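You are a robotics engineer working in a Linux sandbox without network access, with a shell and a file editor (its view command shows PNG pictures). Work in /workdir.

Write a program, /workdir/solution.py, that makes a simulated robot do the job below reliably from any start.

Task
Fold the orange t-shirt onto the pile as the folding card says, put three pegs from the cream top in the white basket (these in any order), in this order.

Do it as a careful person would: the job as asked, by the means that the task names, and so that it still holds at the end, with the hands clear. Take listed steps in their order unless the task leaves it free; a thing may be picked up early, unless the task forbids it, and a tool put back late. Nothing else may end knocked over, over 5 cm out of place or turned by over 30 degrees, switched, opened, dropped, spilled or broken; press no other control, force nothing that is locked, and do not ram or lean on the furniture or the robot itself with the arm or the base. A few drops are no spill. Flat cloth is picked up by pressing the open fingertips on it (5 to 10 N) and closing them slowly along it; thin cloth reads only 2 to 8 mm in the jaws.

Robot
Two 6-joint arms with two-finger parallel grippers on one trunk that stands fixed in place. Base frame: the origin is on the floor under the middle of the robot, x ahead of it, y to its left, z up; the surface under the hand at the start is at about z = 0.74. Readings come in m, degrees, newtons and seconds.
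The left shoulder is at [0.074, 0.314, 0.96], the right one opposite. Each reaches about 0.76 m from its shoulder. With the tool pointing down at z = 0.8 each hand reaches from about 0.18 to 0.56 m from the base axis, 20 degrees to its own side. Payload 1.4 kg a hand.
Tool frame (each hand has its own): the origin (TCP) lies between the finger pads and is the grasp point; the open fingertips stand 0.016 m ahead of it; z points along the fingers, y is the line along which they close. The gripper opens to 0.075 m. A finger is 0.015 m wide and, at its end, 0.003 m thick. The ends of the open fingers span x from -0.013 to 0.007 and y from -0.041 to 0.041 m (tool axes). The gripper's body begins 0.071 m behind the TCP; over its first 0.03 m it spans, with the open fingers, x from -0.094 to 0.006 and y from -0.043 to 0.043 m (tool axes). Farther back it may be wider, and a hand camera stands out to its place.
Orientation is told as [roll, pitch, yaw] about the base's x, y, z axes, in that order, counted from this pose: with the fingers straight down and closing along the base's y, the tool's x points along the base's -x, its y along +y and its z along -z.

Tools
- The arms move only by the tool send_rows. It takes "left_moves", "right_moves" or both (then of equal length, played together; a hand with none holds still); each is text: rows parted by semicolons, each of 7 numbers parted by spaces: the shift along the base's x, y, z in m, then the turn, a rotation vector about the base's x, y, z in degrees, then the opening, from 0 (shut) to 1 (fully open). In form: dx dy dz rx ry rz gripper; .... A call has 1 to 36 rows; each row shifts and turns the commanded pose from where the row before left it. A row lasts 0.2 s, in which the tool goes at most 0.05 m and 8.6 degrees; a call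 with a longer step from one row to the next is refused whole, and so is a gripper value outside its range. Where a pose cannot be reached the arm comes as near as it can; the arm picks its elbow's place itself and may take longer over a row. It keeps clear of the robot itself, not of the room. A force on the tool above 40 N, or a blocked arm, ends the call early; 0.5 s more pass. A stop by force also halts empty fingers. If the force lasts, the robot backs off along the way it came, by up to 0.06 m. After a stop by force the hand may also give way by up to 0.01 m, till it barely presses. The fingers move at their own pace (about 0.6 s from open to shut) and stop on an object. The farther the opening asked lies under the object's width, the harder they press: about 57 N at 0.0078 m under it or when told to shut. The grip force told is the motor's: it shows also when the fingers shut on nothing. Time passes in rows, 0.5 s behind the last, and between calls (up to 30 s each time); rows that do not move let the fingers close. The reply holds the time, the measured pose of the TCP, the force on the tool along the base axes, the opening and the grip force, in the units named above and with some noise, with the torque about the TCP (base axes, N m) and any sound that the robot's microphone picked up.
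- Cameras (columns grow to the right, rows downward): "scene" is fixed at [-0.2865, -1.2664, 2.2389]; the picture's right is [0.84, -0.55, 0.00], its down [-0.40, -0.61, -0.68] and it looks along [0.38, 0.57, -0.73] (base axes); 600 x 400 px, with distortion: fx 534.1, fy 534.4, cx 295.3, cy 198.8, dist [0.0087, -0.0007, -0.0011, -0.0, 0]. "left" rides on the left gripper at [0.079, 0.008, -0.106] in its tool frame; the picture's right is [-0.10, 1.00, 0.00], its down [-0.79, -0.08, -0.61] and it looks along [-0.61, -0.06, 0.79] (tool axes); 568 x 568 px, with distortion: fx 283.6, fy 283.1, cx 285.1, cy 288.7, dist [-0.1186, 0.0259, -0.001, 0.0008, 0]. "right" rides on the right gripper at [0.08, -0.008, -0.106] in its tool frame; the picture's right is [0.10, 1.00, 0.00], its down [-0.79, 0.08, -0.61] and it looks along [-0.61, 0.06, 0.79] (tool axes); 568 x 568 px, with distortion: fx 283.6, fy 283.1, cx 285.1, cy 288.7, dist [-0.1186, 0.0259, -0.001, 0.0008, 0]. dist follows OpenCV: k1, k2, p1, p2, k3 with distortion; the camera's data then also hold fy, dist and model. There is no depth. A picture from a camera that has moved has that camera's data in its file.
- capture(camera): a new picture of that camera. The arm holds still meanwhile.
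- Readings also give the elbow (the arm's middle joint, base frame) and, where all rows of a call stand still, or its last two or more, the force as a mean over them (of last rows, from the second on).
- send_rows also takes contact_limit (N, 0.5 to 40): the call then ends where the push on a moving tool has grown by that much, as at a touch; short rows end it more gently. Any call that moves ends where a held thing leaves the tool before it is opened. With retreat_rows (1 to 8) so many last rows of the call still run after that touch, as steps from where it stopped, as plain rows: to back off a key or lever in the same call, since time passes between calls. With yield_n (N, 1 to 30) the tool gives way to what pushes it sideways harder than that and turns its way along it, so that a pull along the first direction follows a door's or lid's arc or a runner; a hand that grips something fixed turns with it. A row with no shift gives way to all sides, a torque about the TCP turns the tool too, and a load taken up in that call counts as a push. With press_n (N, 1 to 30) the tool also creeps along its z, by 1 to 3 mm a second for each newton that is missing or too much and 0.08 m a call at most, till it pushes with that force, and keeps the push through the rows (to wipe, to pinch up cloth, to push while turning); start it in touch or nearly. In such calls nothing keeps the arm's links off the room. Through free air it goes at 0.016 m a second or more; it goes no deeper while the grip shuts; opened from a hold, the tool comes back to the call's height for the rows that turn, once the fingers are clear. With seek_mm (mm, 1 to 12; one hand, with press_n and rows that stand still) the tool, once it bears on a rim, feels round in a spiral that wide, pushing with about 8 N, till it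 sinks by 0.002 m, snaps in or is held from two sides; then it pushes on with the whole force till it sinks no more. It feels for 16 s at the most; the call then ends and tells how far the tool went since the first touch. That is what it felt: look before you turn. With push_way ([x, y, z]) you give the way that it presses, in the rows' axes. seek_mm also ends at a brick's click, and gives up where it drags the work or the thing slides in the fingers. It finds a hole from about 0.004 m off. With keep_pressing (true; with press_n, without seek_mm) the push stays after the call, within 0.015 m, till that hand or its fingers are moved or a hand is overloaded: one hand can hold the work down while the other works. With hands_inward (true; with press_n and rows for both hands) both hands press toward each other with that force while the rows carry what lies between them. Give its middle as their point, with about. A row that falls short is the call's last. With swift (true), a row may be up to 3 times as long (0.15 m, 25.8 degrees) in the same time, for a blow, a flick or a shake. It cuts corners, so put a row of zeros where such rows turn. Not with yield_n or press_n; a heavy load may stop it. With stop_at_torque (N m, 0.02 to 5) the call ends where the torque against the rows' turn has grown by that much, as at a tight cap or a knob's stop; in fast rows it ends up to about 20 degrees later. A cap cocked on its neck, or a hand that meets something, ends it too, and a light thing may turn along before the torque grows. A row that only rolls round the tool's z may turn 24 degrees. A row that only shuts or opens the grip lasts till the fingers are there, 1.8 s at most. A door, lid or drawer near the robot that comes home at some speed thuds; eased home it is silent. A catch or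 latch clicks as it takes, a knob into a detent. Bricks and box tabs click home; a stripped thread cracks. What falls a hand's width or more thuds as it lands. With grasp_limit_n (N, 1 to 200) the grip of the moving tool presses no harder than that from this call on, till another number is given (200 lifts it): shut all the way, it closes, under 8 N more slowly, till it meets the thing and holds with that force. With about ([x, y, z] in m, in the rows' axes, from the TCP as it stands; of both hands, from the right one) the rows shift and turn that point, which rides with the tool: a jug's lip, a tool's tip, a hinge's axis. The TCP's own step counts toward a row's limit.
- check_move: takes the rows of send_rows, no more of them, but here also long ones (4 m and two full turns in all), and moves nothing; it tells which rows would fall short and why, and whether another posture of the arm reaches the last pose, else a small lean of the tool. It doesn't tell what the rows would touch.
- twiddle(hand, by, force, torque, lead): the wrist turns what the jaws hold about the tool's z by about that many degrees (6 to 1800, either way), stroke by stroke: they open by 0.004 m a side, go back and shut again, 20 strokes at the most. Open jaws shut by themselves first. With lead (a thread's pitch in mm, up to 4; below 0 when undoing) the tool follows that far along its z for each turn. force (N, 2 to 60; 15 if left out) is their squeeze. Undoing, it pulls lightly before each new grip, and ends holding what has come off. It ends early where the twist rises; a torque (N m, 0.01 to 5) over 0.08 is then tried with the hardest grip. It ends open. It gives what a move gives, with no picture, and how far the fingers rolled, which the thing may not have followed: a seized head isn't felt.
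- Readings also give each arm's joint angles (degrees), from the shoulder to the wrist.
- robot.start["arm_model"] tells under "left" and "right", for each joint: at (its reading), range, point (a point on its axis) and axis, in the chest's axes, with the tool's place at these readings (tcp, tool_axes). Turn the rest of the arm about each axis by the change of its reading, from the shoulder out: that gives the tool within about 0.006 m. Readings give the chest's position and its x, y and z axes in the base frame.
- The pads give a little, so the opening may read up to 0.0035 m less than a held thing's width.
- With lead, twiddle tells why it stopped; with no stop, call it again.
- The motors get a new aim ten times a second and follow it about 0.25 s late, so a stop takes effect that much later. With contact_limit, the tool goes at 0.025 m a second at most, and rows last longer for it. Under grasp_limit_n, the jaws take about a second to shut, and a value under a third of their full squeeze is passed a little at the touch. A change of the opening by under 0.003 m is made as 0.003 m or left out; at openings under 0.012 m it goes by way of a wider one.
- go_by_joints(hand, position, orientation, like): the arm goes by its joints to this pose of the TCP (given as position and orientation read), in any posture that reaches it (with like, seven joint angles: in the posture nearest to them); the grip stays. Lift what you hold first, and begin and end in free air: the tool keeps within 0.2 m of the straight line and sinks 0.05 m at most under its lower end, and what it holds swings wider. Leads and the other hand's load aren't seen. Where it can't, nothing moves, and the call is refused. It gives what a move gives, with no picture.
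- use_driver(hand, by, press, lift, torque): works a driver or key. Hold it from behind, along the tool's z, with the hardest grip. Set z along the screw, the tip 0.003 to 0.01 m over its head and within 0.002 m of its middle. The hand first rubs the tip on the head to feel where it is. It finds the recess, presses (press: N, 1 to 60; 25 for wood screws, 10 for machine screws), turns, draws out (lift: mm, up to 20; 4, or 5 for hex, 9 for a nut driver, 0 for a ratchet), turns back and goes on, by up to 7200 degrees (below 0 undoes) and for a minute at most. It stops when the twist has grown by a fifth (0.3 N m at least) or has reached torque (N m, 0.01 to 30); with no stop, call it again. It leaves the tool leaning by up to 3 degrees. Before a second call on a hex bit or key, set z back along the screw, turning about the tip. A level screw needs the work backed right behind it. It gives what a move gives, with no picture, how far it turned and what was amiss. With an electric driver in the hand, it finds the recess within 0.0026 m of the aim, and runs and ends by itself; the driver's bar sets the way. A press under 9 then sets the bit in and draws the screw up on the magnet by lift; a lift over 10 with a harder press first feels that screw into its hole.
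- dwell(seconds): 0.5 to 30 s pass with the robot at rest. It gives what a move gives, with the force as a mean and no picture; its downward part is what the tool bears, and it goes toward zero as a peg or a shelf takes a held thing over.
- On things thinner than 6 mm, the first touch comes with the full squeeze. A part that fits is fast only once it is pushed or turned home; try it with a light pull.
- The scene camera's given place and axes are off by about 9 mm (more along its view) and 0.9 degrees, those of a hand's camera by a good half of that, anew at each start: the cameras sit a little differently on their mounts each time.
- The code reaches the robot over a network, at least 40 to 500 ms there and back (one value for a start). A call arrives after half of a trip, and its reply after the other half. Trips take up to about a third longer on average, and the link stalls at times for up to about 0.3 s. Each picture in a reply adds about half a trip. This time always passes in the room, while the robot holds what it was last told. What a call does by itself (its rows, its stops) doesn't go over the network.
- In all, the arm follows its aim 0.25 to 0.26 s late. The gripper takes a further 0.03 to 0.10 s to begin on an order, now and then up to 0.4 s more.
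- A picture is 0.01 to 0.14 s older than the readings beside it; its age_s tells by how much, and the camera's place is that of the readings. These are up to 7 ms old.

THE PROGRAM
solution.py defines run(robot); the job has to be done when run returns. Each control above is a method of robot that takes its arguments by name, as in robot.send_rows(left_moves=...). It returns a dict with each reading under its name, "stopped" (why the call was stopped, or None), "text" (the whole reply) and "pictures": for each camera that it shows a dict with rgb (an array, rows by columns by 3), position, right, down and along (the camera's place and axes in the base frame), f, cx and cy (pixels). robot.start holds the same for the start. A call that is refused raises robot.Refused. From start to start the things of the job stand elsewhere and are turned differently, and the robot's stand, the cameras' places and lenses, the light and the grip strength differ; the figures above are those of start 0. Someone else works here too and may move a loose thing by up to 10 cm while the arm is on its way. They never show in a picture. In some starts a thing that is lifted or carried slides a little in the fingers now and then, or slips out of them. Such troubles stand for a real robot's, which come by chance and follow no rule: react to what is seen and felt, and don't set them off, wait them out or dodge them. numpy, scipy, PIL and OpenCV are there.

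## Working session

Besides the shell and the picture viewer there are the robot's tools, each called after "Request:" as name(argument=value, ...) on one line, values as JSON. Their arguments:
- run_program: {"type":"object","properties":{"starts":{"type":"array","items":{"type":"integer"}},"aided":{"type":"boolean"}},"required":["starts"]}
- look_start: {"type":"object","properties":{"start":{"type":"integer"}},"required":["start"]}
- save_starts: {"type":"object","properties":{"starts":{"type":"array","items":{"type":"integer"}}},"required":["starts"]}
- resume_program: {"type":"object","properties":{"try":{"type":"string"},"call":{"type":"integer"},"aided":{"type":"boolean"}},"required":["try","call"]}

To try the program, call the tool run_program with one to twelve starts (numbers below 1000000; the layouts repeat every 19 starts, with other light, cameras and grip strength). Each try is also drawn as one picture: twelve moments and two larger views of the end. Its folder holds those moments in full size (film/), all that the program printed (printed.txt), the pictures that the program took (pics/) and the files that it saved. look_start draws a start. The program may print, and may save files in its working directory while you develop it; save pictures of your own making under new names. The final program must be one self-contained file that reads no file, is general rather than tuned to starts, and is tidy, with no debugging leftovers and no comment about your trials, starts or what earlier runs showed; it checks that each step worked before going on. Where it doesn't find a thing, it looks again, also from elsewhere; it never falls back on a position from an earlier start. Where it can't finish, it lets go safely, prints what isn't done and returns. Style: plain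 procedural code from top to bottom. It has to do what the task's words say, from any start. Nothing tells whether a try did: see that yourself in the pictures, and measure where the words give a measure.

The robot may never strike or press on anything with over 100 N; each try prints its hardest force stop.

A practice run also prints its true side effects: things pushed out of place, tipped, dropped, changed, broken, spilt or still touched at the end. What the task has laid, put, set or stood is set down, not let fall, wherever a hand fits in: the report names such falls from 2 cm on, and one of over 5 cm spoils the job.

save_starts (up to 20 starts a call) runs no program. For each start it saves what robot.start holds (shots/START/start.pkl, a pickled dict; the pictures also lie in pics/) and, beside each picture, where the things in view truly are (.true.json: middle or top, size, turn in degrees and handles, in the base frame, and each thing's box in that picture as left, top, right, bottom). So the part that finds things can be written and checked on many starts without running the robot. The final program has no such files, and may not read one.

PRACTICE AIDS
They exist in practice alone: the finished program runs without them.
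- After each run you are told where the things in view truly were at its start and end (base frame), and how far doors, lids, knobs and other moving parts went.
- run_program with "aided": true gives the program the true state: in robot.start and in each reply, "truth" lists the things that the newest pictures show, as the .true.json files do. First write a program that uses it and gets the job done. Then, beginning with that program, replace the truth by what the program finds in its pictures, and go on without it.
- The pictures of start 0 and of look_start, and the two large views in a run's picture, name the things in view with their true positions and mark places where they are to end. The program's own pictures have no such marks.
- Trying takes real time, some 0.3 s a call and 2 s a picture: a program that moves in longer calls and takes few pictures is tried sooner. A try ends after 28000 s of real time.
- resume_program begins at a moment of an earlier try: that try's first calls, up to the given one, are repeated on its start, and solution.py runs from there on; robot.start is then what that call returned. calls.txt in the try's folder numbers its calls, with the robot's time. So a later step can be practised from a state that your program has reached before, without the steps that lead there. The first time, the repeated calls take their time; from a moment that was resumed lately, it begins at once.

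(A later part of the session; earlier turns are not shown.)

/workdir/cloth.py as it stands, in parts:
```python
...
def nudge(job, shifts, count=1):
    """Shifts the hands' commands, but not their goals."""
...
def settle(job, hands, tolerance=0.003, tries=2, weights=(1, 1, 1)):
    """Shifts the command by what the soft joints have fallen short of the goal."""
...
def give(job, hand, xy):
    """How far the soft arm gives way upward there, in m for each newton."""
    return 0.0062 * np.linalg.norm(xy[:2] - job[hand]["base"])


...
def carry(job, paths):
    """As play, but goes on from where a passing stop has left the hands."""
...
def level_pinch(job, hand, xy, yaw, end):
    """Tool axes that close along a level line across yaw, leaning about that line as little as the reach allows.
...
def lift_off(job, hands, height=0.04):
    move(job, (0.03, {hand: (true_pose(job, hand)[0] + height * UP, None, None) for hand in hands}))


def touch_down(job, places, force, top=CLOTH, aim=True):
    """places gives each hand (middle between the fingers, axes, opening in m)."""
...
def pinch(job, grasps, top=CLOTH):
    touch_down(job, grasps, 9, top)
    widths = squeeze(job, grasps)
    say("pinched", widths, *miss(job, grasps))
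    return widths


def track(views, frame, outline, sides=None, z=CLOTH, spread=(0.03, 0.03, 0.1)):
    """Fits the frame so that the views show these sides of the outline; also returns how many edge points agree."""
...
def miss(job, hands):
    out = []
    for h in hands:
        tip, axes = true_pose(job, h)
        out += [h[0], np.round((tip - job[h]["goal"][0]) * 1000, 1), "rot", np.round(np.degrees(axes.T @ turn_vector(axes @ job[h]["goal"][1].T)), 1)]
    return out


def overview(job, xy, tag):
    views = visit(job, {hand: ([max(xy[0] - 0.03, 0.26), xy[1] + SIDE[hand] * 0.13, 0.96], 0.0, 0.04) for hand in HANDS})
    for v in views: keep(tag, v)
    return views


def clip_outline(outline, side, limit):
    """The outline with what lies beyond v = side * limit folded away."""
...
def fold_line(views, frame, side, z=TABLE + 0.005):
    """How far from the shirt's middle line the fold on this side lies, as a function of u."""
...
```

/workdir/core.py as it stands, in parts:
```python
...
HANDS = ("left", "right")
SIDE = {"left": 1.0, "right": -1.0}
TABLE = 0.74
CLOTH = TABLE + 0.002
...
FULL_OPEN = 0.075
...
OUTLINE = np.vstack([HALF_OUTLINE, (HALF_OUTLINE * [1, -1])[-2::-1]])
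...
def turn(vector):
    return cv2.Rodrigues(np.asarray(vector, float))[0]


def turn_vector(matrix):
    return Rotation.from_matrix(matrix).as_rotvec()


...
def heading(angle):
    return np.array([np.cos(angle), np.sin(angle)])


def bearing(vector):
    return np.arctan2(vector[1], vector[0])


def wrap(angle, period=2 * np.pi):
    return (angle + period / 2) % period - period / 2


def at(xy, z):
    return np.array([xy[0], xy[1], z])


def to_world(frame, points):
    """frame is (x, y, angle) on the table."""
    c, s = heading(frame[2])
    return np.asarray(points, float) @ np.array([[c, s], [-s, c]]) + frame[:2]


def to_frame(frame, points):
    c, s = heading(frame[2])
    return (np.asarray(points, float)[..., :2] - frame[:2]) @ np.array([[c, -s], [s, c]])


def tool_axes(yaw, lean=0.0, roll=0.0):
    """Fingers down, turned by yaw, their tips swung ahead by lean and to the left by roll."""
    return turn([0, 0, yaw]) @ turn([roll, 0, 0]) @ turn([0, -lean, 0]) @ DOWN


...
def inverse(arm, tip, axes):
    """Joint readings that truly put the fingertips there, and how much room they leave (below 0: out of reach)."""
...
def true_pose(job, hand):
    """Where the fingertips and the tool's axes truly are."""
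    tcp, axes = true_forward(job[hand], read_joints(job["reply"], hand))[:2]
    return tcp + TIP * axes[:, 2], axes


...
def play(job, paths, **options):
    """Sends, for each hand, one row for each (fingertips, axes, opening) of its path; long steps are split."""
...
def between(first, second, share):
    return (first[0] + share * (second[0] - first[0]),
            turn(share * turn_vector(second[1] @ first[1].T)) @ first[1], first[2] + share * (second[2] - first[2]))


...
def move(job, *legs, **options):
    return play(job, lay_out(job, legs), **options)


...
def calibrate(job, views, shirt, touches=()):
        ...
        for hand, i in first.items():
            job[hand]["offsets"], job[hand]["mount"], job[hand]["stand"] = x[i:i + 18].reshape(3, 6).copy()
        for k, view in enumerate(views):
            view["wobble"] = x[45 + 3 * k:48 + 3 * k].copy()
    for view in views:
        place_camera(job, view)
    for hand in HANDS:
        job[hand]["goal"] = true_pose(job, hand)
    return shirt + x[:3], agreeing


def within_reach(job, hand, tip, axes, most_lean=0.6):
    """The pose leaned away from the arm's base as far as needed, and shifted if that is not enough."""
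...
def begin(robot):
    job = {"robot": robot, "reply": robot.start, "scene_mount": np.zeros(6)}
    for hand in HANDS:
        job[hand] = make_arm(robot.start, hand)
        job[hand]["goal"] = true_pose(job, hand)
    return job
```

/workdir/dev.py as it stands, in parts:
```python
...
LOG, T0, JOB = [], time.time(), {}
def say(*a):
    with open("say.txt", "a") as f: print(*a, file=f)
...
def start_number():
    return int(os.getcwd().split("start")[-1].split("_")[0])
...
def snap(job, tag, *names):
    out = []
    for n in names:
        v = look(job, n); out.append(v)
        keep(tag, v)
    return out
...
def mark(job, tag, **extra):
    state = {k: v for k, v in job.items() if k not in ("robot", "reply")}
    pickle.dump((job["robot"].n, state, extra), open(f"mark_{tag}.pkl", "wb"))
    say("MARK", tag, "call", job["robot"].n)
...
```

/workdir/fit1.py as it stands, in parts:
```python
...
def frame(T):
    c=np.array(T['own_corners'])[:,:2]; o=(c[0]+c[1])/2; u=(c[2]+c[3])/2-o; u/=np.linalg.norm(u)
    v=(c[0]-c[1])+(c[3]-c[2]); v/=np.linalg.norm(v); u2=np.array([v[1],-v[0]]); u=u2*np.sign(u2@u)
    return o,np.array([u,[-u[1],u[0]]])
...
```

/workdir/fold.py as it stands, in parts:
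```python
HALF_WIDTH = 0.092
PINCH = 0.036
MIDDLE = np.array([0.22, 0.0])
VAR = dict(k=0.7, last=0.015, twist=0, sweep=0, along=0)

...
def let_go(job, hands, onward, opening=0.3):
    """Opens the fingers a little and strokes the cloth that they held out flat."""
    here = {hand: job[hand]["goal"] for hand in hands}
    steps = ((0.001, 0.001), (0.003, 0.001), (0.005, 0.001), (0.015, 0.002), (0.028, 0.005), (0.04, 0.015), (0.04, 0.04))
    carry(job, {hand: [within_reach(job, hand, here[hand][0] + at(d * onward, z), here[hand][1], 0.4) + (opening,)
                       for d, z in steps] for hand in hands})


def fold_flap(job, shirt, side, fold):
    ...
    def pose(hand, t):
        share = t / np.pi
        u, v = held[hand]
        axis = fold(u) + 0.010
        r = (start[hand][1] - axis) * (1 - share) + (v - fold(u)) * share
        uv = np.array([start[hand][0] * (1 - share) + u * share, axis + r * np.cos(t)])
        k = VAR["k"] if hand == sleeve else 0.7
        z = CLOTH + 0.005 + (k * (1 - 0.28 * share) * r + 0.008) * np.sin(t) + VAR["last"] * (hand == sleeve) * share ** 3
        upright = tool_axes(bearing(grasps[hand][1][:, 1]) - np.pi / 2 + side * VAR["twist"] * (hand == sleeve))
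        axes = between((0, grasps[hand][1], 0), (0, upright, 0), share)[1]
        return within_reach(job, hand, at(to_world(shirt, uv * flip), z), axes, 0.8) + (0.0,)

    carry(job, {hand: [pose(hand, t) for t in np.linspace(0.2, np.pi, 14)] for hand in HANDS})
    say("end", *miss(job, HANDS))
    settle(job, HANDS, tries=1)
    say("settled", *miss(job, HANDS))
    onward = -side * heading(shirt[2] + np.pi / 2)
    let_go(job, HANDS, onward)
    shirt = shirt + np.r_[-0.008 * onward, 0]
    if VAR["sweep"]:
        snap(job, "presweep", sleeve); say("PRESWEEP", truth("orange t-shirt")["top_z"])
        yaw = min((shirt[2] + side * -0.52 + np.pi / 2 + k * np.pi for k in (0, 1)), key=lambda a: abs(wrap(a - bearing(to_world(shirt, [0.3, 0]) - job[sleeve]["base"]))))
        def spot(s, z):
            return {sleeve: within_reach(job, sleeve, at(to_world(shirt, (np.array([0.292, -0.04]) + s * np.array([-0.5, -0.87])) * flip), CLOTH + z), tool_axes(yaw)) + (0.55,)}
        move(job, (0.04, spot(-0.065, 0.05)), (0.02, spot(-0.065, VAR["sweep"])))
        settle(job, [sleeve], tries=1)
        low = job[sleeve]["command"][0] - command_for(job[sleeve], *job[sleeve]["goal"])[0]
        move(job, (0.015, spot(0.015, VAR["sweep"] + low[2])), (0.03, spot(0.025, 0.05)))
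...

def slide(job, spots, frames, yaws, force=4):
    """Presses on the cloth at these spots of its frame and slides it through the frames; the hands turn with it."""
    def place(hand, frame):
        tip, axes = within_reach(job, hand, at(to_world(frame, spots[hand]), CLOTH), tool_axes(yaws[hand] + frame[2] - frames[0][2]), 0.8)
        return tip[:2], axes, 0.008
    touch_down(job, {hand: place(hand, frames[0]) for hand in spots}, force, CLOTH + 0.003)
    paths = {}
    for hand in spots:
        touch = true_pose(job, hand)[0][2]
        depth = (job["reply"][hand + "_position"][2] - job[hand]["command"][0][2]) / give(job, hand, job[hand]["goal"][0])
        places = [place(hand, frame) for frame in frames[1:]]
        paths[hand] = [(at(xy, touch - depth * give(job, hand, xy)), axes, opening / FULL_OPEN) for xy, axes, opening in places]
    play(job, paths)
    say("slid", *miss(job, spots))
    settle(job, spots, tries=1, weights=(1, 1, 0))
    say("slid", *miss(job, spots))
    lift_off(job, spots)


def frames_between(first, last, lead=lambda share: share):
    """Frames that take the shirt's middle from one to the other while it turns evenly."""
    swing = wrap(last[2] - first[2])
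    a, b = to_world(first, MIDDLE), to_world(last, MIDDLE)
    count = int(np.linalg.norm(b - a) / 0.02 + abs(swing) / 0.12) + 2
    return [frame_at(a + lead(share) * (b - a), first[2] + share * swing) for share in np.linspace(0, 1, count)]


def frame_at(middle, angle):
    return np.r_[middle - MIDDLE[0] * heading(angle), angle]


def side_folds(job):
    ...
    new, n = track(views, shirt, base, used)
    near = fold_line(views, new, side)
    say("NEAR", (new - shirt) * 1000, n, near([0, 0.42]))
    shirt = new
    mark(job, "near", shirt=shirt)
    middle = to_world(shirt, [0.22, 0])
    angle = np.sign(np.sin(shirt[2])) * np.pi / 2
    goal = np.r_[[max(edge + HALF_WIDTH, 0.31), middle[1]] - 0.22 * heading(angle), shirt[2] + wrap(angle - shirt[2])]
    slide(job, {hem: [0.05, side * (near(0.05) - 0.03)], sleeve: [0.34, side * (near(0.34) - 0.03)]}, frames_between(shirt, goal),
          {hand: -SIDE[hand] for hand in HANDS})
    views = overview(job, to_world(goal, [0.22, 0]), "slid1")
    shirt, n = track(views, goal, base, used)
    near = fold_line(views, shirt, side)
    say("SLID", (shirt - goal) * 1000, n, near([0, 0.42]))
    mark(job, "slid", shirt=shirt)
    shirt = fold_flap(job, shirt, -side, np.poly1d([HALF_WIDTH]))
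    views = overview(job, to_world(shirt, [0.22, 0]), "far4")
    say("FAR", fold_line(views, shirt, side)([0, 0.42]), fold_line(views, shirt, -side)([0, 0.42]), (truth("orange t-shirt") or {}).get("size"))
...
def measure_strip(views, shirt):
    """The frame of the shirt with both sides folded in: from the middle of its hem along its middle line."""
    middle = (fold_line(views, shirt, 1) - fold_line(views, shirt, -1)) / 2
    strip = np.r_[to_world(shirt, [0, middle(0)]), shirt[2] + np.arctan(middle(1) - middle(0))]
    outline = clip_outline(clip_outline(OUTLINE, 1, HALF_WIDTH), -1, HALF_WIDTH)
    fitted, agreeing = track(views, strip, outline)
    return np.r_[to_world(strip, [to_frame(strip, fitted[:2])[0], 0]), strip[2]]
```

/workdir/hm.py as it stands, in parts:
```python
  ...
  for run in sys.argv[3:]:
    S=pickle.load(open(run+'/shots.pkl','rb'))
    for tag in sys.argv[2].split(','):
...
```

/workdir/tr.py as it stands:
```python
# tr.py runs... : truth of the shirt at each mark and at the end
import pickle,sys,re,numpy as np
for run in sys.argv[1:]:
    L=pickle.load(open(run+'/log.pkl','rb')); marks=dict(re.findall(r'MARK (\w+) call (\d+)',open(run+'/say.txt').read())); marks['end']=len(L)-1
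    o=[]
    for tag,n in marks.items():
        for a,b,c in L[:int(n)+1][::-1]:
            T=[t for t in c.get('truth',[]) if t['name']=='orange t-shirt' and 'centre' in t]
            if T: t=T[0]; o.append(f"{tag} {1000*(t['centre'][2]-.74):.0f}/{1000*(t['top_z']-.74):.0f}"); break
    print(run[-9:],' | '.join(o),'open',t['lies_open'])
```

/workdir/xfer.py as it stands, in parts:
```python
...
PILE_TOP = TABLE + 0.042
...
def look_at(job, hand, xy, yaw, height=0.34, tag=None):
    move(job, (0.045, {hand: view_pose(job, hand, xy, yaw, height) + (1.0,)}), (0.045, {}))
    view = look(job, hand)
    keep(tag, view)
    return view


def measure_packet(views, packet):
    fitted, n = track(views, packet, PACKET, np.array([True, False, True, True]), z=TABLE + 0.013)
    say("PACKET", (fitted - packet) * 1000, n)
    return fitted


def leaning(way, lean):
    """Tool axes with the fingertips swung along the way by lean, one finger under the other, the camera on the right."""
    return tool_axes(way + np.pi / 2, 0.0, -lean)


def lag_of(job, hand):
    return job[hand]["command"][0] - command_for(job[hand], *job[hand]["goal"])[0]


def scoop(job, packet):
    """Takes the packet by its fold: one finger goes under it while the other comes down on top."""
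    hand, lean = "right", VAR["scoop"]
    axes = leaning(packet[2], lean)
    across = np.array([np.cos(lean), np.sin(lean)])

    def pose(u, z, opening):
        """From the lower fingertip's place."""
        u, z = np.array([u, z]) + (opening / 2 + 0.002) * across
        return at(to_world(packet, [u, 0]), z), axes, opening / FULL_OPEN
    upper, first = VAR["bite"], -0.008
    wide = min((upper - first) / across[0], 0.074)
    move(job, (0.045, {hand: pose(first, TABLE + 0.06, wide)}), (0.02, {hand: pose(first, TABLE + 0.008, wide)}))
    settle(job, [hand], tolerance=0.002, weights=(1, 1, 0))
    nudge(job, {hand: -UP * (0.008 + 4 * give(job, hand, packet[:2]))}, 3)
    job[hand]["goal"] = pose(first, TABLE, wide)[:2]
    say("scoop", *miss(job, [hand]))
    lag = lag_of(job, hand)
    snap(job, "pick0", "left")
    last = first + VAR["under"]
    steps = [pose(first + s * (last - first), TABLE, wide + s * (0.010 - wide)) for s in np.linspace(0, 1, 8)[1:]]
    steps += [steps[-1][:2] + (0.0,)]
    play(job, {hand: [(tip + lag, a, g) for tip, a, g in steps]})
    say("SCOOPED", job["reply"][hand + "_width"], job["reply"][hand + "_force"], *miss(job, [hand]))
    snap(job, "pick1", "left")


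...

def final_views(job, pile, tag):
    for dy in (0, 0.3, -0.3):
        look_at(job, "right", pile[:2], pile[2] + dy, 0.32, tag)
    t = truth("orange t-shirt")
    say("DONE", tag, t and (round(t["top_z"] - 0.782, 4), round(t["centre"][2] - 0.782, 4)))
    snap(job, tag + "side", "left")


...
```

```bash
cd /workdir; python3 - <<'EOF'
s=open('fold.py').read()
a=s.index('def slide(');b=s.index('def frames_between')
s=s[:a]+'''def slide(job, holds, frames, top=CLOTH + 0.003, opening=0.008, force=4):
    """Presses on the cloth and slides it through the frames; holds gives each hand its spot, first yaw and lean."""
    def place(hand, frame, spot):
        _, yaw, lean = holds[hand]
        axes = turn([-SIDE[hand] * lean, 0, 0]) @ tool_axes(yaw + frame[2] - frames[0][2])
        tip, axes = within_reach(job, hand, at(to_world(frame, spot), CLOTH), axes, 0.8)
        return tip[:2], axes, opening
    first = {hand: place(hand, frames[0], holds[hand][0]) for hand in holds}
    touch_down(job, first, force, top)
    paths = {}
    for hand in holds:
        touch = true_pose(job, hand)[0][2]
        depth = (job["reply"][hand + "_position"][2] - job[hand]["command"][0][2]) / give(job, hand, job[hand]["goal"][0])
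        places = [place(hand, frame, to_frame(frames[0], first[hand][0])) for frame in frames[1:]]
        paths[hand] = [(at(xy, touch - depth * give(job, hand, xy)), axes, opening / FULL_OPEN) for xy, axes, _ in places]
    play(job, paths)
    say("slid", *miss(job, holds))
    settle(job, holds, tries=1, weights=(1, 1, 0))
    say("slid", *miss(job, holds))
    lift_off(job, holds, top - CLOTH + 0.04)


'''+s[b:]
s=s.replace('''    slide(job, {hem: [0.05, side * (near(0.05) - 0.03)], sleeve: [0.34, side * (near(0.34) - 0.03)]}, frames_between(shirt, goal),
          {hand: -SIDE[hand] for hand in HANDS})''','''    slide(job, {hand: ([u, side * (near(u) - 0.03)], -SIDE[hand], 0.0) for hand, u in ((hem, 0.05), (sleeve, 0.34))},
          frames_between(shirt, goal))''')
s=s.replace('''        axes = between((0, grasps[hand][1], 0), (0, upright, 0), share)[1]
''','''        if VAR["endlean"] and side * np.sin(shirt[2]) < 0:
            upright = turn([0, -VAR["endlean"], 0]) @ upright
        axes = between((0, grasps[hand][1], 0), (0, upright, 0), share)[1]
''').replace('along=0)','along=0, endlean=0)')
a=s.index('    if VAR["sweep"]');b=s.index('    return shirt\n\n\ndef slide')
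s=s[:a]+s[b:]
open('fold.py','w').write(s)
EOF
cat > half.py <<'EOF'


STRIP = clip_outline(clip_outline(OUTLINE, 1, HALF_WIDTH), -1, HALF_WIDTH)
SHOULDERS = 0.4312
END_GRIP = np.array([0.015, 0.068])


def from_near_end(strip):
    """The strip's frame counted from the end that is to be lifted, or back again."""
    return np.r_[to_world(strip, [SHOULDERS, 0]), wrap(strip[2] + np.pi)] if VAR["collar"] else strip


def end_poses(strip, u, z):
    """Both hands side by side over the strip's edges, leaning away from each other."""
    return {hand: (at(to_world(strip, [u, SIDE[hand] * END_GRIP[1]]), z), tool_axes(strip[2] - SIDE[hand] * np.pi / 2, 0.45))
            for hand in HANDS}


def strain(job, poses):
    """How far the hands have to lean and fall short for these poses."""
    worst = 0.0
    for hand, (tip, axes) in poses.items():
        try:
            place, leaned = within_reach(job, hand, tip, axes, 0.7)
        except Trouble:
            return np.inf
        worst = max(worst, np.linalg.norm(turn_vector(leaned @ axes.T)) + 40 * np.linalg.norm(place - tip))
    return worst


def folding_place(job):
    """Where both hands reach the strip's two ends best, within the room that the flat shirt took."""
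    best, home = (np.inf, None), to_world(job["first"], MIDDLE)
    for angle in np.arange(0, 0.61, 0.15) * -np.sign(home[1]):
        for y in home[1] + np.arange(-0.08, 0.081, 0.02):
            strip = frame_at([0.0, y], angle)
            strip[0] += max(job["edge"] + 0.01 - to_world(strip, STRIP)[:, 0].min(),
                            0.245 - min(tip[0] for tip, _ in end_poses(strip, END_GRIP[0], CLOTH).values()))
            if np.abs(to_frame(job["first"], to_world(strip, STRIP))[:, 0] - MIDDLE[0]).max() < 0.2:
                cost = (max(strain(job, end_poses(strip, END_GRIP[0], CLOTH)), strain(job, end_poses(strip, VAR["landing"] + 0.02, CLOTH + 0.03)))
                        + 0.2 * abs(angle) + 0.5 * abs(y - home[1]))
                best = min(best, (cost, strip), key=lambda pair: pair[0])
    say("folding place", best)
    return best[1]


def steady_yaw(job, hand, spot, first, last):
    """The yaw to begin with so that the wrist has most room to turn with the cloth."""
    return np.mean([bearing(to_world(frame, spot) - job[hand]["base"]) for frame in (first, last)]) - wrap(last[2] - first[2]) / 2


def turn_strip(job, strip):
    goal, first = folding_place(job), from_near_end(strip)
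    near, far = ("right", "left") if np.sin(first[2]) > 0 else ("left", "right")
    holds = {hand: ([u, SIDE[hand] * 0.06], steady_yaw(job, hand, [u, SIDE[hand] * 0.06], first, goal), lean)
             for hand, u, lean in ((near, 0.11, 0.4), (far, 0.34, 0.0))}
    slide(job, holds, frames_between(first, goal, lambda share: np.sin(share * np.pi / 2)))
    views = overview(job, to_world(goal, [0.12, 0]), "turned")
    goal = from_near_end(goal)
    strip = measure_strip(views, track(views, goal, STRIP, z=TABLE + 0.005)[0])
    say("TURNED", (strip - goal) * 1000, fold_line(views, strip, 1)([0, 0.42]), fold_line(views, strip, -1)([0, 0.42]))
    return strip


def half_fold(job, strip):
    strip = from_near_end(strip)
    grasps = {}
    for hand, (tip, axes) in end_poses(strip, END_GRIP[0], CLOTH).items():
        lean = next(lean for lean in np.arange(0.45, 0.9, 0.04) if lean > 0.75 or inverse(job[hand], tip, tool_axes(strip[2] - SIDE[hand] * np.pi / 2, lean))[1] > 0.1)
        grasps[hand] = (tip[:2], tool_axes(strip[2] - SIDE[hand] * np.pi / 2, lean), PINCH)
    pinch(job, grasps)
    r = (VAR["landing"] - END_GRIP[0]) / 2
    paths = {hand: [] for hand in HANDS}
    for t in np.linspace(0.15, np.pi, VAR["rows"]):
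        u, z = r * (1 - np.cos(t)), VAR["hk"] * r * np.sin(t)
        if VAR["tri"]:
            u = 2 * r * t / np.pi
            z = VAR["hk"] * min(u, 2 * r - u, 0.93 * r) + 0.015 * np.sin(t) ** 0.5
        for hand, pose in end_poses(strip, END_GRIP[0] + u, CLOTH + 0.005 + z + 0.012 * t / np.pi).items():
            paths[hand].append(within_reach(job, hand, *pose, 0.7) + (0.0,))
    carry(job, paths)
    say("half end", *miss(job, HANDS))
    settle(job, HANDS, tries=1)
    let_go(job, HANDS, heading(strip[2]))
    return np.r_[to_world(strip, [(VAR["landing"] + END_GRIP[0]) / 2 + 0.012, 0]), strip[2]]
EOF
python3 - <<'EOF'
s=open('/workdir/xfer.py').read()
a=s.index('def leaning');b=s.index('def lag_of');c=s.index('def scoop');d=s.index('def final_views');e=s.index('def pat')
s=s[:a]+s[b:c]+'''def stage(job, packet, goal):
    """Slides the packet to this frame with the right hand's open fingers."""
    spot = [0.11, 0.0]
    slide(job, {"right": (spot, packet[2], 0.0)}, [packet + s * (goal - packet) for s in np.linspace(0, 1, int(np.linalg.norm(goal[:2] - packet[:2]) / 0.02 + abs(goal[2] - packet[2]) / 0.1) + 2)],
          CLOTH + 0.012, 0.074, 4)
    return measure_packet([look_at(job, "right", to_world(goal, [0.1, 0]), goal[2], tag="staged")], goal)


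def tow(job, packet, pile):
    hand, opening, over = "right", 0.04, not VAR["collar"]
    inset = 0.092 - opening / 2 + 0.005
    goal = np.r_[to_world(pile, [-0.113, 0]), pile[2]]
    spot = to_world(packet, [0.115, inset if over else -inset])
    end = to_world(goal, [0.115, -inset - 0.006])
    lean, axes = level_pinch(job, hand, spot, packet[2], end)
    yaw = bearing(axes[:, 1]) - np.pi / 2
    pinch(job, {hand: (spot, axes, opening)}, CLOTH + 0.004)
    onward, high = heading(pile[2] - np.pi / 2), PILE_TOP + VAR["lift"]
    if over:
        way = [(to_world(packet, [0.115, -0.092 + 0.16 * np.cos(t)]), CLOTH + 0.01 + VAR["ph"] * np.sin(t)) for t in np.linspace(0.15, 2.4, 14)]
    else:
        way = [(to_world(packet, [0.115, -inset + d]), TABLE + 0.005 + s * (high - TABLE - 0.005)) for d, s in ((0.002, 0.15), (0.006, 0.35), (0.008, 0.6), (0.004, 0.85), (-0.008, 1.0))]
    rest = np.linalg.norm(end - way[-1][0])
    way += [(way[-1][0] + s * (end - way[-1][0]), high) for s in np.linspace(0, 1, int(rest / 0.02) + 1)[1:]]
    way += [(end + d * onward, PILE_TOP + z) for d, z in ((-0.008, 0.7 * VAR["lift"]), (-0.014, 0.4 * VAR["lift"]), (-0.012, 0.014), (-0.005, 0.008), (0.004, 0.006))]
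    path = [within_reach(job, hand, at(xy, z), tool_axes(yaw + s * wrap(pile[2] - packet[2])), 0.9) + (0.0,) for (xy, z), s in zip(way, np.linspace(0, 1, len(way)))]
    for part, tag in ((path[:9], "tow1"), (path[9:14], "tow2"), (path[14:], "tow3")):
        carry(job, {hand: part})
        snap(job, tag, "left")
    say("laid", *miss(job, [hand]))
    nudge(job, {hand: 0.6 * (job[hand]["goal"][0] - true_pose(job, hand)[0])})
    say("laid", *miss(job, [hand]))
    snap(job, "tow4", "right")
    lag = lag_of(job, hand)
    tip, axes = job[hand]["goal"]
    play(job, {hand: [(tip + lag + at(d * onward, z), axes, g) for d, z, g in ((0, 0.002, 0.2), (0.002, 0.004, 0.4), (0.004, 0.006, 0.55), (0.008, 0.008, 0.55), (0.014, 0.02, 0.55), (0.016, 0.06, 0.55))]})


'''+s[d:e]
open('/workdir/xfer.py','w').write(s)
EOF
cat > e13.py <<'EOF'

def true_pile(job):
    piles = [t for _, _, r in LOG for t in r.get("truth", []) if t["name"] == "folded orange t-shirt" and "centre" in t and t["centre"][2] > 0.76]
    t = piles[-1]
    return np.r_[to_world(job["first"], to_frame(job["true0"], np.array(t["centre"][:2]))), wrap(np.radians(t["yaw"] + 90) + wrap(job["first"][2] - job["true0"][2]))]


def observer(job, xy):
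    move(job, (0.045, {"left": within_reach(job, "left", np.array([0.42, max(xy[1] + 0.33, -0.05), 0.92]), tool_axes(-1.5, 0.25)) + (1.0,)}))


A = dict(collar=False, landing=0.39, tri=False, hk=0.6, rows=22)
B = dict(collar=True, landing=0.429, tri=False, hk=0.6, rows=22)
VARIANTS = {
    132: dict(A, ph=0.15, lift=0.05), 54: dict(A, ph=0.11, lift=0.05, endlean=0.5),
    38: dict(B, tri=True, hk=1.0, lift=0.05), 60: dict(B, lift=0.07, endlean=0.5), 36: dict(B, hk=0.35, lift=0.05, k=0.9), 27: dict(B, hk=0.9, rows=14, lift=0.07, k=0.9, endlean=0.5)}


def run(robot):
    job = begin(robot)
    VAR.update(VARIANTS.get(start_number(), VARIANTS[38]))
    say("variant", VAR)
    strip = side_folds(job)
    strip = turn_strip(job, strip)
    mark(job, "turned", shirt=strip)
    packet = half_fold(job, strip)
    lift = {hand: within_reach(job, hand, at(to_world(packet, [0.0, SIDE[hand] * 0.2]), 0.92), tool_axes(0.0)) + (1.0,) for hand in HANDS}
    move(job, (0.045, lift))
    observer(job, to_world(packet, [0.0, 0.05]))
    packet = measure_packet([look_at(job, "right", to_world(packet, [0.1, 0]), packet[2], tag="packet")], packet)
    mark(job, "half", shirt=packet)
    look_at(job, "right", true_pile(job)[:2], true_pile(job)[2], tag="pile")
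    pile = job["pile"] = true_pile(job)
    packet = stage(job, packet, np.r_[to_world(pile, [-0.113, 0.25 if VAR["collar"] else 0.42]), pile[2]])
    mark(job, "staged", shirt=packet)
    observer(job, packet[:2])
    tow(job, packet, pile)
    final_views(job, pile, "done")
    say("PILE MOVED", (true_pile(job) - pile) * 1000)
EOF
cat core.py cloth.py fold.py half.py xfer.py e13.py dev.py > solution.py; python3 mock.py 132 54 38 60 36 27; grep -h -A8 Trace /tmp/mock_start{132,54,38,60,36,27}/say.txt
```

```text
start 132
  t 123.3
start 54
 ~~~~^^^^^^^^^^^^
  File "/workdir/solution.py", line 1009, in run
    tow(job, packet, pile)
    ~~~^^^^^^^^^^^^^^^^^^^
  File "/workdir/solution.py", line 941, in tow
    lean, axes = level_pinch(job, hand, spot, packet[2], end)
    ^^^^^^^^^^
TypeError: cannot unpack non-iterable NoneType object

  t 103.1
start 38
  t 122.5
start 60
  t 119.4
start 36
  t 122.0
start 27
  t 117.0
Traceback (most recent call last):
  File "/workdir/solution.py", line 1060, in run
    _run(Spy(robot))
    ~~~~^^^^^^^^^^^^
  File "/workdir/solution.py", line 1009, in run
    tow(job, packet, pile)
    ~~~^^^^^^^^^^^^^^^^^^^
  File "/workdir/solution.py", line 941, in tow
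    lean, axes = level_pinch(job, hand, spot, packet[2], end)
```

```bash
cd /workdir; sed -i 's/ 54: dict/ 34: dict/' e13.py; cat core.py cloth.py fold.py half.py xfer.py e13.py dev.py > solution.py; python3 mock.py 34
```

```text
start 34
  REACH 52.2 right out of reach row 5 room -0.014 q [  5.   8. 176. -39.  94. -70.]
 move(job, (0.045, {hand: view_pose(job, hand, xy, yaw, height) + (1.0,)}), (0.045, {}))
                             ~~~~~~~~~^^^^^^^^^^^^^^^^^^^^^^^^^^^^
  File "/workdir/solution.py", line 907, in view_pose
    raise Trouble("a place cannot be looked at")
sol.Trouble: a place cannot be looked at

  t 123.4
```

Request:
run_program(starts=[132,34,38,60,36,27], aided=true)

```text
start 132: the program ran to its end; ended at 159 s after 102 calls; force stops 0; side effects: none; picture: runs/017_start132/film.png
truly, at the start (base frame, m): orange t-shirt middle [0.465, -0.141, 0.742], its own corners (two of the hem, then the upper outer ends) [[0.314, 0.101, 0.742], [0.646, 0.079, 0.742], [0.709, -0.273, 0.743], [0.205, -0.239, 0.743]], the middle of its top edge [0.451, -0.343, 0.742], 100% lying open; peg middle [0.423, 0.54, 0.746], turned 53.0 degrees; white basket top [0.458, 0.337, 0.744], turned -64.0 degrees; peg middle [0.236, 0.428, 0.746], turned 135.0 degrees; peg middle [0.236, -0.567, 0.746], turned 168.0 degrees; folded orange t-shirt middle [0.453, -0.576, 0.771], turned -89.0 degrees; folded orange t-shirt middle [0.451, -0.573, 0.75], turned -91.0 degrees; white basket middle [0.458, 0.337, 0.765], turned -64.0 degrees; blue scrap tray middle [0.28, -0.76, 0.751], turned -90.0 degrees
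truly, at the end (base frame, m): orange t-shirt middle [0.436, -0.585, 0.795], its own corners (two of the hem, then the upper outer ends) [[0.554, -0.536, 0.799], [0.541, -0.656, 0.799], [0.464, -0.559, 0.787], [0.443, -0.57, 0.791]], the middle of its top edge [0.532, -0.567, 0.79], 29% lying open; peg middle [0.423, 0.54, 0.746], turned 53.0 degrees; white basket top [0.458, 0.337, 0.744], turned -64.0 degrees; peg middle [0.236, 0.428, 0.746], turned 135.0 degrees; peg middle [0.236, -0.567, 0.746], turned 168.0 degrees; folded orange t-shirt middle [0.454, -0.586, 0.771], turned -87.0 degrees; folded orange t-shirt middle [0.452, -0.577, 0.75], turned -90.0 degrees; white basket middle [0.458, 0.337, 0.765], turned -64.0 degrees; blue scrap tray middle [0.28, -0.76, 0.751], turned -90.0 degrees; folding card middle [0.731, -0.56, 0.881], turned -98.0 degrees; new wheel middle [0.265, -0.895, 0.75], turned -90.0 degrees

start 34: the program ran to its end; ended at 169 s after 96 calls; force stops 0; side effects: none; picture: runs/017_start34/film.png
truly, at the start (base frame, m): orange t-shirt middle [0.465, -0.242, 0.742], its own corners (two of the hem, then the upper outer ends) [[0.293, -0.014, 0.742], [0.626, -0.006, 0.742], [0.72, -0.35, 0.743], [0.215, -0.362, 0.743]], the middle of its top edge [0.47, -0.444, 0.742], 100% lying open; peg middle [0.266, 0.106, 0.746], turned -37.0 degrees; white basket top [0.447, 0.218, 0.744], turned -84.0 degrees; peg middle [0.346, 0.393, 0.746], turned 134.0 degrees; peg middle [0.243, -0.619, 0.746], turned 123.0 degrees; white basket middle [0.447, 0.218, 0.765], turned -84.0 degrees; folded orange t-shirt middle [0.451, -0.631, 0.771], turned -80.0 degrees; folded orange t-shirt middle [0.451, -0.621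, 0.75], turned -83.0 degrees
truly, at the end (base frame, m): orange t-shirt middle [0.444, -0.634, 0.796], its own corners (two of the hem, then the upper outer ends) [[0.569, -0.58, 0.798], [0.557, -0.698, 0.793], [0.456, -0.61, 0.788], [0.447, -0.655, 0.791]], the middle of its top edge [0.533, -0.617, 0.793], 27% lying open; peg middle [0.266, 0.106, 0.746], turned -37.0 degrees; white basket top [0.447, 0.218, 0.744], turned -84.0 degrees; peg middle [0.346, 0.393, 0.746], turned 134.0 degrees; peg middle [0.243, -0.619, 0.746], turned 123.0 degrees; white basket middle [0.447, 0.218, 0.765], turned -84.0 degrees; folded orange t-shirt middle [0.451, -0.631, 0.771], turned -80.0 degrees; folded orange t-shirt middle [0.451, -0.621, 0.75], turned -83.0 degrees; blue scrap tray middle [0.28, -0.86, 0.751], turned -90.0 degrees; folding card middle [0.741, -0.674, 0.881], turned -102.0 degrees; new wheel middle [0.265, -0.995, 0.75], turned -90.0 degrees
   move(job, (0.045, {hand: view_pose(job, hand, xy, yaw, height) + (1.0,)}), (0.045, {}))
                             ~~~~~~~~~^^^^^^^^^^^^^^^^^^^^^^^^^^^^
  File "solution.py", line 907, in view_pose
    raise Trouble("a place cannot be looked at")
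<run_path>.Trouble: a place cannot be looked at

start 38: the program ran to its end; ended at 164 s after 105 calls; force stops 0; side effects: none; picture: runs/017_start38/film.png
truly, at the start (base frame, m): orange t-shirt middle [0.465, -0.079, 0.742], its own corners (two of the hem, then the upper outer ends) [[0.63, -0.312, 0.742], [0.297, -0.309, 0.742], [0.213, 0.038, 0.743], [0.718, 0.034, 0.743]], the middle of its top edge [0.466, 0.124, 0.742], 100% lying open; peg middle [0.22, -0.562, 0.746], turned -78.0 degrees; white basket top [0.424, 0.294, 0.744], turned -95.0 degrees; peg middle [0.338, 0.467, 0.746], turned -148.0 degrees; peg middle [0.436, 0.449, 0.746], turned 176.0 degrees; folded orange t-shirt middle [0.397, -0.503, 0.771], turned -92.0 degrees; folded orange t-shirt middle [0.395, -0.503, 0.75], turned -95.0 degrees; white basket middle [0.424, 0.294, 0.765], turned -95.0 degrees; blue scrap tray middle [0.28, -0.71, 0.751], turned -90.0 degrees
truly, at the end (base frame, m): orange t-shirt middle [0.391, -0.521, 0.792], its own corners (two of the hem, then the upper outer ends) [[0.503, -0.365, 0.742], [0.51, -0.532, 0.803], [0.448, -0.542, 0.791], [0.253, -0.529, 0.741]], the middle of its top edge [0.45, -0.59, 0.811], 36% lying open; peg middle [0.22, -0.562, 0.746], turned -78.0 degrees; white basket top [0.424, 0.294, 0.744], turned -95.0 degrees; peg middle [0.338, 0.467, 0.746], turned -148.0 degrees; peg middle [0.436, 0.449, 0.746], turned 176.0 degrees; folded orange t-shirt middle [0.397, -0.504, 0.771], turned -92.0 degrees; folded orange t-shirt middle [0.395, -0.503, 0.75], turned -95.0 degrees; white basket middle [0.424, 0.294, 0.765], turned -95.0 degrees; blue scrap tray middle [0.28, -0.71, 0.751], turned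 -90.0 degrees; folding card middle [0.749, -0.533, 0.881], turned -89.0 degrees; new wheel middle [0.265, -0.845, 0.75], turned -90.0 degrees

start 60: the program ran to its end; ended at 176 s after 106 calls; force stops 0; side effects: none; picture: runs/017_start60/film.png
truly, at the start (base frame, m): orange t-shirt middle [0.465, 0.008, 0.742], its own corners (two of the hem, then the upper outer ends) [[0.296, 0.238, 0.742], [0.629, 0.242, 0.742], [0.719, -0.103, 0.743], [0.214, -0.109, 0.743]], the middle of its top edge [0.468, -0.194, 0.742], 100% lying open; peg middle [0.536, -0.614, 0.746], turned 54.0 degrees; white basket top [0.445, 0.425, 0.744], turned -81.0 degrees; peg middle [0.255, 0.39, 0.746], turned 168.0 degrees; peg middle [0.411, 0.652, 0.746], turned -37.0 degrees; folded orange t-shirt middle [0.376, -0.388, 0.771], turned -80.0 degrees; folded orange t-shirt middle [0.375, -0.378, 0.75], turned -83.0 degrees; blue scrap tray middle [0.28, -0.61, 0.751], turned -90.0 degrees; white basket middle [0.445, 0.425, 0.765], turned -81.0 degrees; new wheel middle [0.265, -0.745, 0.75], turned -90.0 degrees
truly, at the end (base frame, m): orange t-shirt middle [0.374, -0.338, 0.786], its own corners (two of the hem, then the upper outer ends) [[0.399, -0.179, 0.753], [0.411, -0.267, 0.752], [0.411, -0.373, 0.783], [0.38, -0.244, 0.751]], the middle of its top edge [0.472, -0.399, 0.783], 31% lying open; peg middle [0.536, -0.614, 0.746], turned 54.0 degrees; peg middle [0.255, 0.39, 0.746], turned 168.0 degrees; peg middle [0.411, 0.652, 0.746], turned -37.0 degrees; folded orange t-shirt middle [0.376, -0.391, 0.771], turned -80.0 degrees; folded orange t-shirt middle [0.376, -0.381, 0.75], turned -82.0 degrees; white basket middle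 [0.445, 0.425, 0.765], turned -81.0 degrees; blue scrap tray middle [0.28, -0.61, 0.751], turned -90.0 degrees; folding card middle [0.725, -0.421, 0.881], turned -103.0 degrees; new wheel middle [0.265, -0.745, 0.75], turned -90.0 degrees

start 36: the program ran to its end; ended at 184 s after 103 calls; force stops 1, the hardest at 40 N; side effects: none; picture: runs/017_start36/film.png
truly, at the start (base frame, m): orange t-shirt middle [0.514, -0.129, 0.742], its own corners (two of the hem, then the upper outer ends) [[0.705, -0.342, 0.742], [0.373, -0.377, 0.742], [0.251, -0.042, 0.743], [0.753, 0.012, 0.743]], the middle of its top edge [0.493, 0.072, 0.742], 100% lying open; peg middle [0.29, -0.518, 0.746], turned 142.0 degrees; white basket top [0.5, 0.258, 0.744], turned -73.0 degrees; peg middle [0.315, 0.261, 0.746], turned -73.0 degrees; peg middle [0.469, 0.472, 0.746], turned 2.0 degrees; folded orange t-shirt middle [0.499, -0.527, 0.771], turned -104.0 degrees; folded orange t-shirt middle [0.497, -0.525, 0.75], turned -107.0 degrees; blue scrap tray middle [0.33, -0.76, 0.751], turned -90.0 degrees; white basket middle [0.5, 0.258, 0.765], turned -73.0 degrees
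truly, at the end (base frame, m): orange t-shirt middle [0.499, -0.501, 0.784], its own corners (two of the hem, then the upper outer ends) [[0.611, -0.512, 0.798], [0.603, -0.587, 0.794], [0.507, -0.47, 0.787], [0.565, -0.317, 0.746]], the middle of its top edge [0.584, -0.549, 0.787], 38% lying open; peg middle [0.29, -0.518, 0.746], turned 142.0 degrees; white basket top [0.5, 0.258, 0.744], turned -73.0 degrees; peg middle [0.315, 0.261, 0.746], turned -73.0 degrees; peg middle [0.469, 0.472, 0.746], turned 2.0 degrees; folded orange t-shirt middle [0.498, -0.531, 0.771], turned -104.0 degrees; folded orange t-shirt middle [0.497, -0.527, 0.75], turned -107.0 degrees; white basket middle [0.5, 0.258, 0.765], turned -73.0 degrees; folding card middle [0.798, -0.538, 0.881], turned -97.0 degrees; blue scrap tray middle [0.33, -0.76, 0.751], turned -90.0 degrees

start 27: the program ran to its end; ended at 168 s after 102 calls; force stops 0; side effects: none; picture: runs/017_start27/film.png
truly, at the start (base frame, m): orange t-shirt middle [0.465, 0.009, 0.742], its own corners (two of the hem, then the upper outer ends) [[0.289, 0.233, 0.742], [0.622, 0.247, 0.742], [0.722, -0.095, 0.743], [0.218, -0.117, 0.743]], the middle of its top edge [0.474, -0.194, 0.742], 100% lying open; peg middle [0.415, 0.588, 0.746], turned -40.0 degrees; white basket top [0.421, 0.401, 0.744], turned -86.0 degrees; peg middle [0.446, -0.616, 0.746], turned -135.0 degrees; peg middle [0.249, 0.39, 0.746], turned 150.0 degrees; folded orange t-shirt middle [0.38, -0.346, 0.771], turned -75.0 degrees; folded orange t-shirt middle [0.379, -0.337, 0.75], turned -78.0 degrees; white basket middle [0.421, 0.401, 0.765], turned -86.0 degrees; blue scrap tray middle [0.28, -0.61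, 0.751], turned -90.0 degrees; folding card middle [0.7, -0.368, 0.881], turned -91.0 degrees; new wheel middle [0.265, -0.745, 0.75], turned -90.0 degrees
truly, at the end (base frame, m): orange t-shirt middle [0.367, -0.33, 0.79], its own corners (two of the hem, then the upper outer ends) [[0.439, -0.287, 0.794], [0.413, -0.405, 0.796], [0.36, -0.408, 0.783], [0.422, -0.355, 0.787]], the middle of its top edge [0.482, -0.34, 0.783], 31% lying open; peg middle [0.415, 0.588, 0.746], turned -40.0 degrees; peg middle [0.446, -0.616, 0.746], turned -135.0 degrees; folded orange t-shirt middle [0.382, -0.354, 0.771], turned -76.0 degrees; folded orange t-shirt middle [0.38, -0.34, 0.75], turned -78.0 degrees; white basket middle [0.421, 0.401, 0.765], turned -86.0 degrees; folding card middle [0.7, -0.368, 0.881], turned -91.0 degrees; blue scrap tray middle [0.28, -0.61, 0.751], turned -90.0 degrees
```

```bash
cd /workdir; R="runs/017_start132 runs/017_start34 runs/017_start38 runs/017_start60 runs/017_start36 runs/017_start27"; python3 tr.py $R; for d in $R; do echo $d; grep -E "TURNED|PACKET|DONE|MOVED|reach|stop=s|blocked|laid" $d/say.txt | cut -c1-150; done; cat > row.py <<'EOF'
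# row.py out zoom y0,y1,x0,x1 tag[:cam[:index]],.. runs... : one row a run, one shot a tag
import sys,pickle
from core import *
out,z=sys.argv[1],float(sys.argv[2]); y0,y1,x0,x1=map(int,sys.argv[3].split(',')); R=[]
for run in sys.argv[5:]:
    S=pickle.load(open(run+'/shots.pkl','rb')); T=[]
    for sp in sys.argv[4].split(','):
        tag,cam,i=(sp.split(':')+['',''])[:3]
        V=[v for t,v in S if t==tag and v['name']!='scene' and (not cam or v['name']==cam)]
        im=V[int(i or 0)]['rgb'] if len(V)>int(i or 0) else np.zeros((568,568,3),np.uint8)
        im=np.ascontiguousarray(cv2.resize(im[::-1,::-1][y0:y1,x0:x1],None,fx=z,fy=z,interpolation=cv2.INTER_CUBIC))
        cv2.putText(im,run.split('start')[-1]+' '+tag,(3,13),0,0.45,(0,255,255),1); T.append(im)
    R.append(np.hstack(T))
cv2.imwrite(out,np.vstack(R)[:,:,::-1])
EOF
python3 row.py v/a.png 0.95 260,548,120,460 turned:right,packet,staged,done,done::1 $R; python3 row.py v/b.png 1.2 130,420,130,450 tow1,tow2,tow3,doneside runs/017_start132 runs/017_start34 runs/017_start38
```

```text
_start132 survey 2/7 | near 5/32 | slid 5/32 | far 7/39 | turned 7/39 | half 13/51 | staged 12/42 | end 55/111 open 0.29
7_start34 survey 2/7 | near 5/32 | slid 4/32 | far 7/30 | turned 7/31 | half 12/47 | staged 12/39 | end 56/110 open 0.27
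7_start38 survey 2/7 | near 5/25 | slid 5/25 | far 6/25 | turned 6/25 | half 14/47 | staged 13/46 | end 52/91 open 0.36
7_start60 survey 2/7 | near 4/27 | slid 4/27 | far 7/36 | turned 7/36 | half 12/38 | staged 12/38 | end 46/91 open 0.31
7_start36 survey 2/7 | near 4/36 | slid 4/36 | far 6/35 | turned 6/36 | half 10/50 | staged 9/45 | end 44/77 open 0.38
7_start27 survey 2/7 | near 4/24 | slid 4/23 | far 6/29 | turned 6/34 | half 13/45 | staged 12/40 | end 50/83 open 0.31
runs/017_start132
TURNED [ -6.3237   0.5591 -87.2714] [0.0888 0.0902] [0.089  0.0899]
PACKET [ 42.4492  21.1201 -78.6857] 132
PACKET [  17.9732   24.9748 -167.2642] 171
laid r [ 1.8  6.5 14.7] rot [-0.6 -0.3  1.4]
laid r [1.5 5.1 8.7] rot [-0.6 -0.2  1.1]
DONE done (0.069, 0.013)
PILE MOVED [  0.7465 -10.0221  34.9066]
runs/017_start34
  #44 send_rows [] t=68.0 wall=511 stop=None | l [0.3572, -0.0298, 0.7718] F[3.4, -3.3, -1.3] w0.0229 0.1 | r [0.2903, -0.3391, 0.7909] F[1.3, -0.8, -
TURNED [  1.8591   9.9347 -94.801 ] [0.0981 0.0885] [0.0982 0.0881]
PACKET [17.4548 -4.7524  6.4518] 135
PACKET [  2.3442   2.8447 -27.9169] 164
laid r [ 1.4  4.6 10. ] rot [0.6 0.6 0.6]
laid r [0.7 3.  9.5] rot [1.  0.6 0.7]
runs/017_start38
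TURNED [  1.6366 -27.3356 -85.8291] [0.0852 0.1072] [0.0853 0.1064]
PACKET [-8.2629 -8.8516 -4.8344] 42
PACKET [ 9.1652 -0.1289 26.5563] 49
laid r [ 0.3  4.7 13.7] rot [ 0.2 -0.1  0.1]
laid r [-0.5  3.6 11.4] rot [-0.  -0.   0.1]
DONE done (0.049, 0.01)
PILE MOVED [ 0.0383 -0.9993  0.    ]
runs/017_start60
TURNED [ 2.6984 23.4921 67.5553] [0.0754 0.0988] [0.0755 0.0988]
PACKET [20.9563 -1.0133 -1.1638] 86
PACKET [  14.3425   31.0836 -263.0709] 54
laid r [-3.5  6.9  5.4] rot [-0.5  0.1  1.2]
laid r [-1.6  3.6  4. ] rot [-0.7  0.4  1. ]
DONE done (0.049, 0.004)
PILE MOVED [-0.037  -2.9998  0.    ]
runs/017_start36
TURNED [  4.8845 -35.7956 -57.5174] [0.0996 0.0996] [0.0996 0.0993]
PACKET [ 49.888   -7.5474 100.6823] 97
PACKET [-13.7178  14.5858 -94.1308] 128
laid r [3.3 8.9 8. ] rot [-0.8  0.6  0.6]
laid r [2.4 7.6 7.5] rot [-1.1  0.4  0.5]
  #97 send_rows [] t=178.4 wall=1464 stop=stopped in row 2 (right hand): the force on the tool passed its limit at 40 N (the readings are from after t
DONE done (0.035, 0.002)
PILE MOVED [-1.0256 -3.9935  0.    ]
runs/017_start27
TURNED [ 7.995  15.8915 30.8496] [0.0854 0.0895] [0.0854 0.0895]
PACKET [ 19.0621   0.9923 -58.6452] 55
PACKET [  8.4403  -3.9574 -64.3454] 39
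laid r [-4.   5.4  5.7] rot [-0.3 -0.   0.8]
laid r [-2.8  4.1  4. ] rot [-0.6  0.5  0.6]
DONE done (0.041, 0.008)
PILE MOVED [  1.7461  -8.0592 -17.4533]
```

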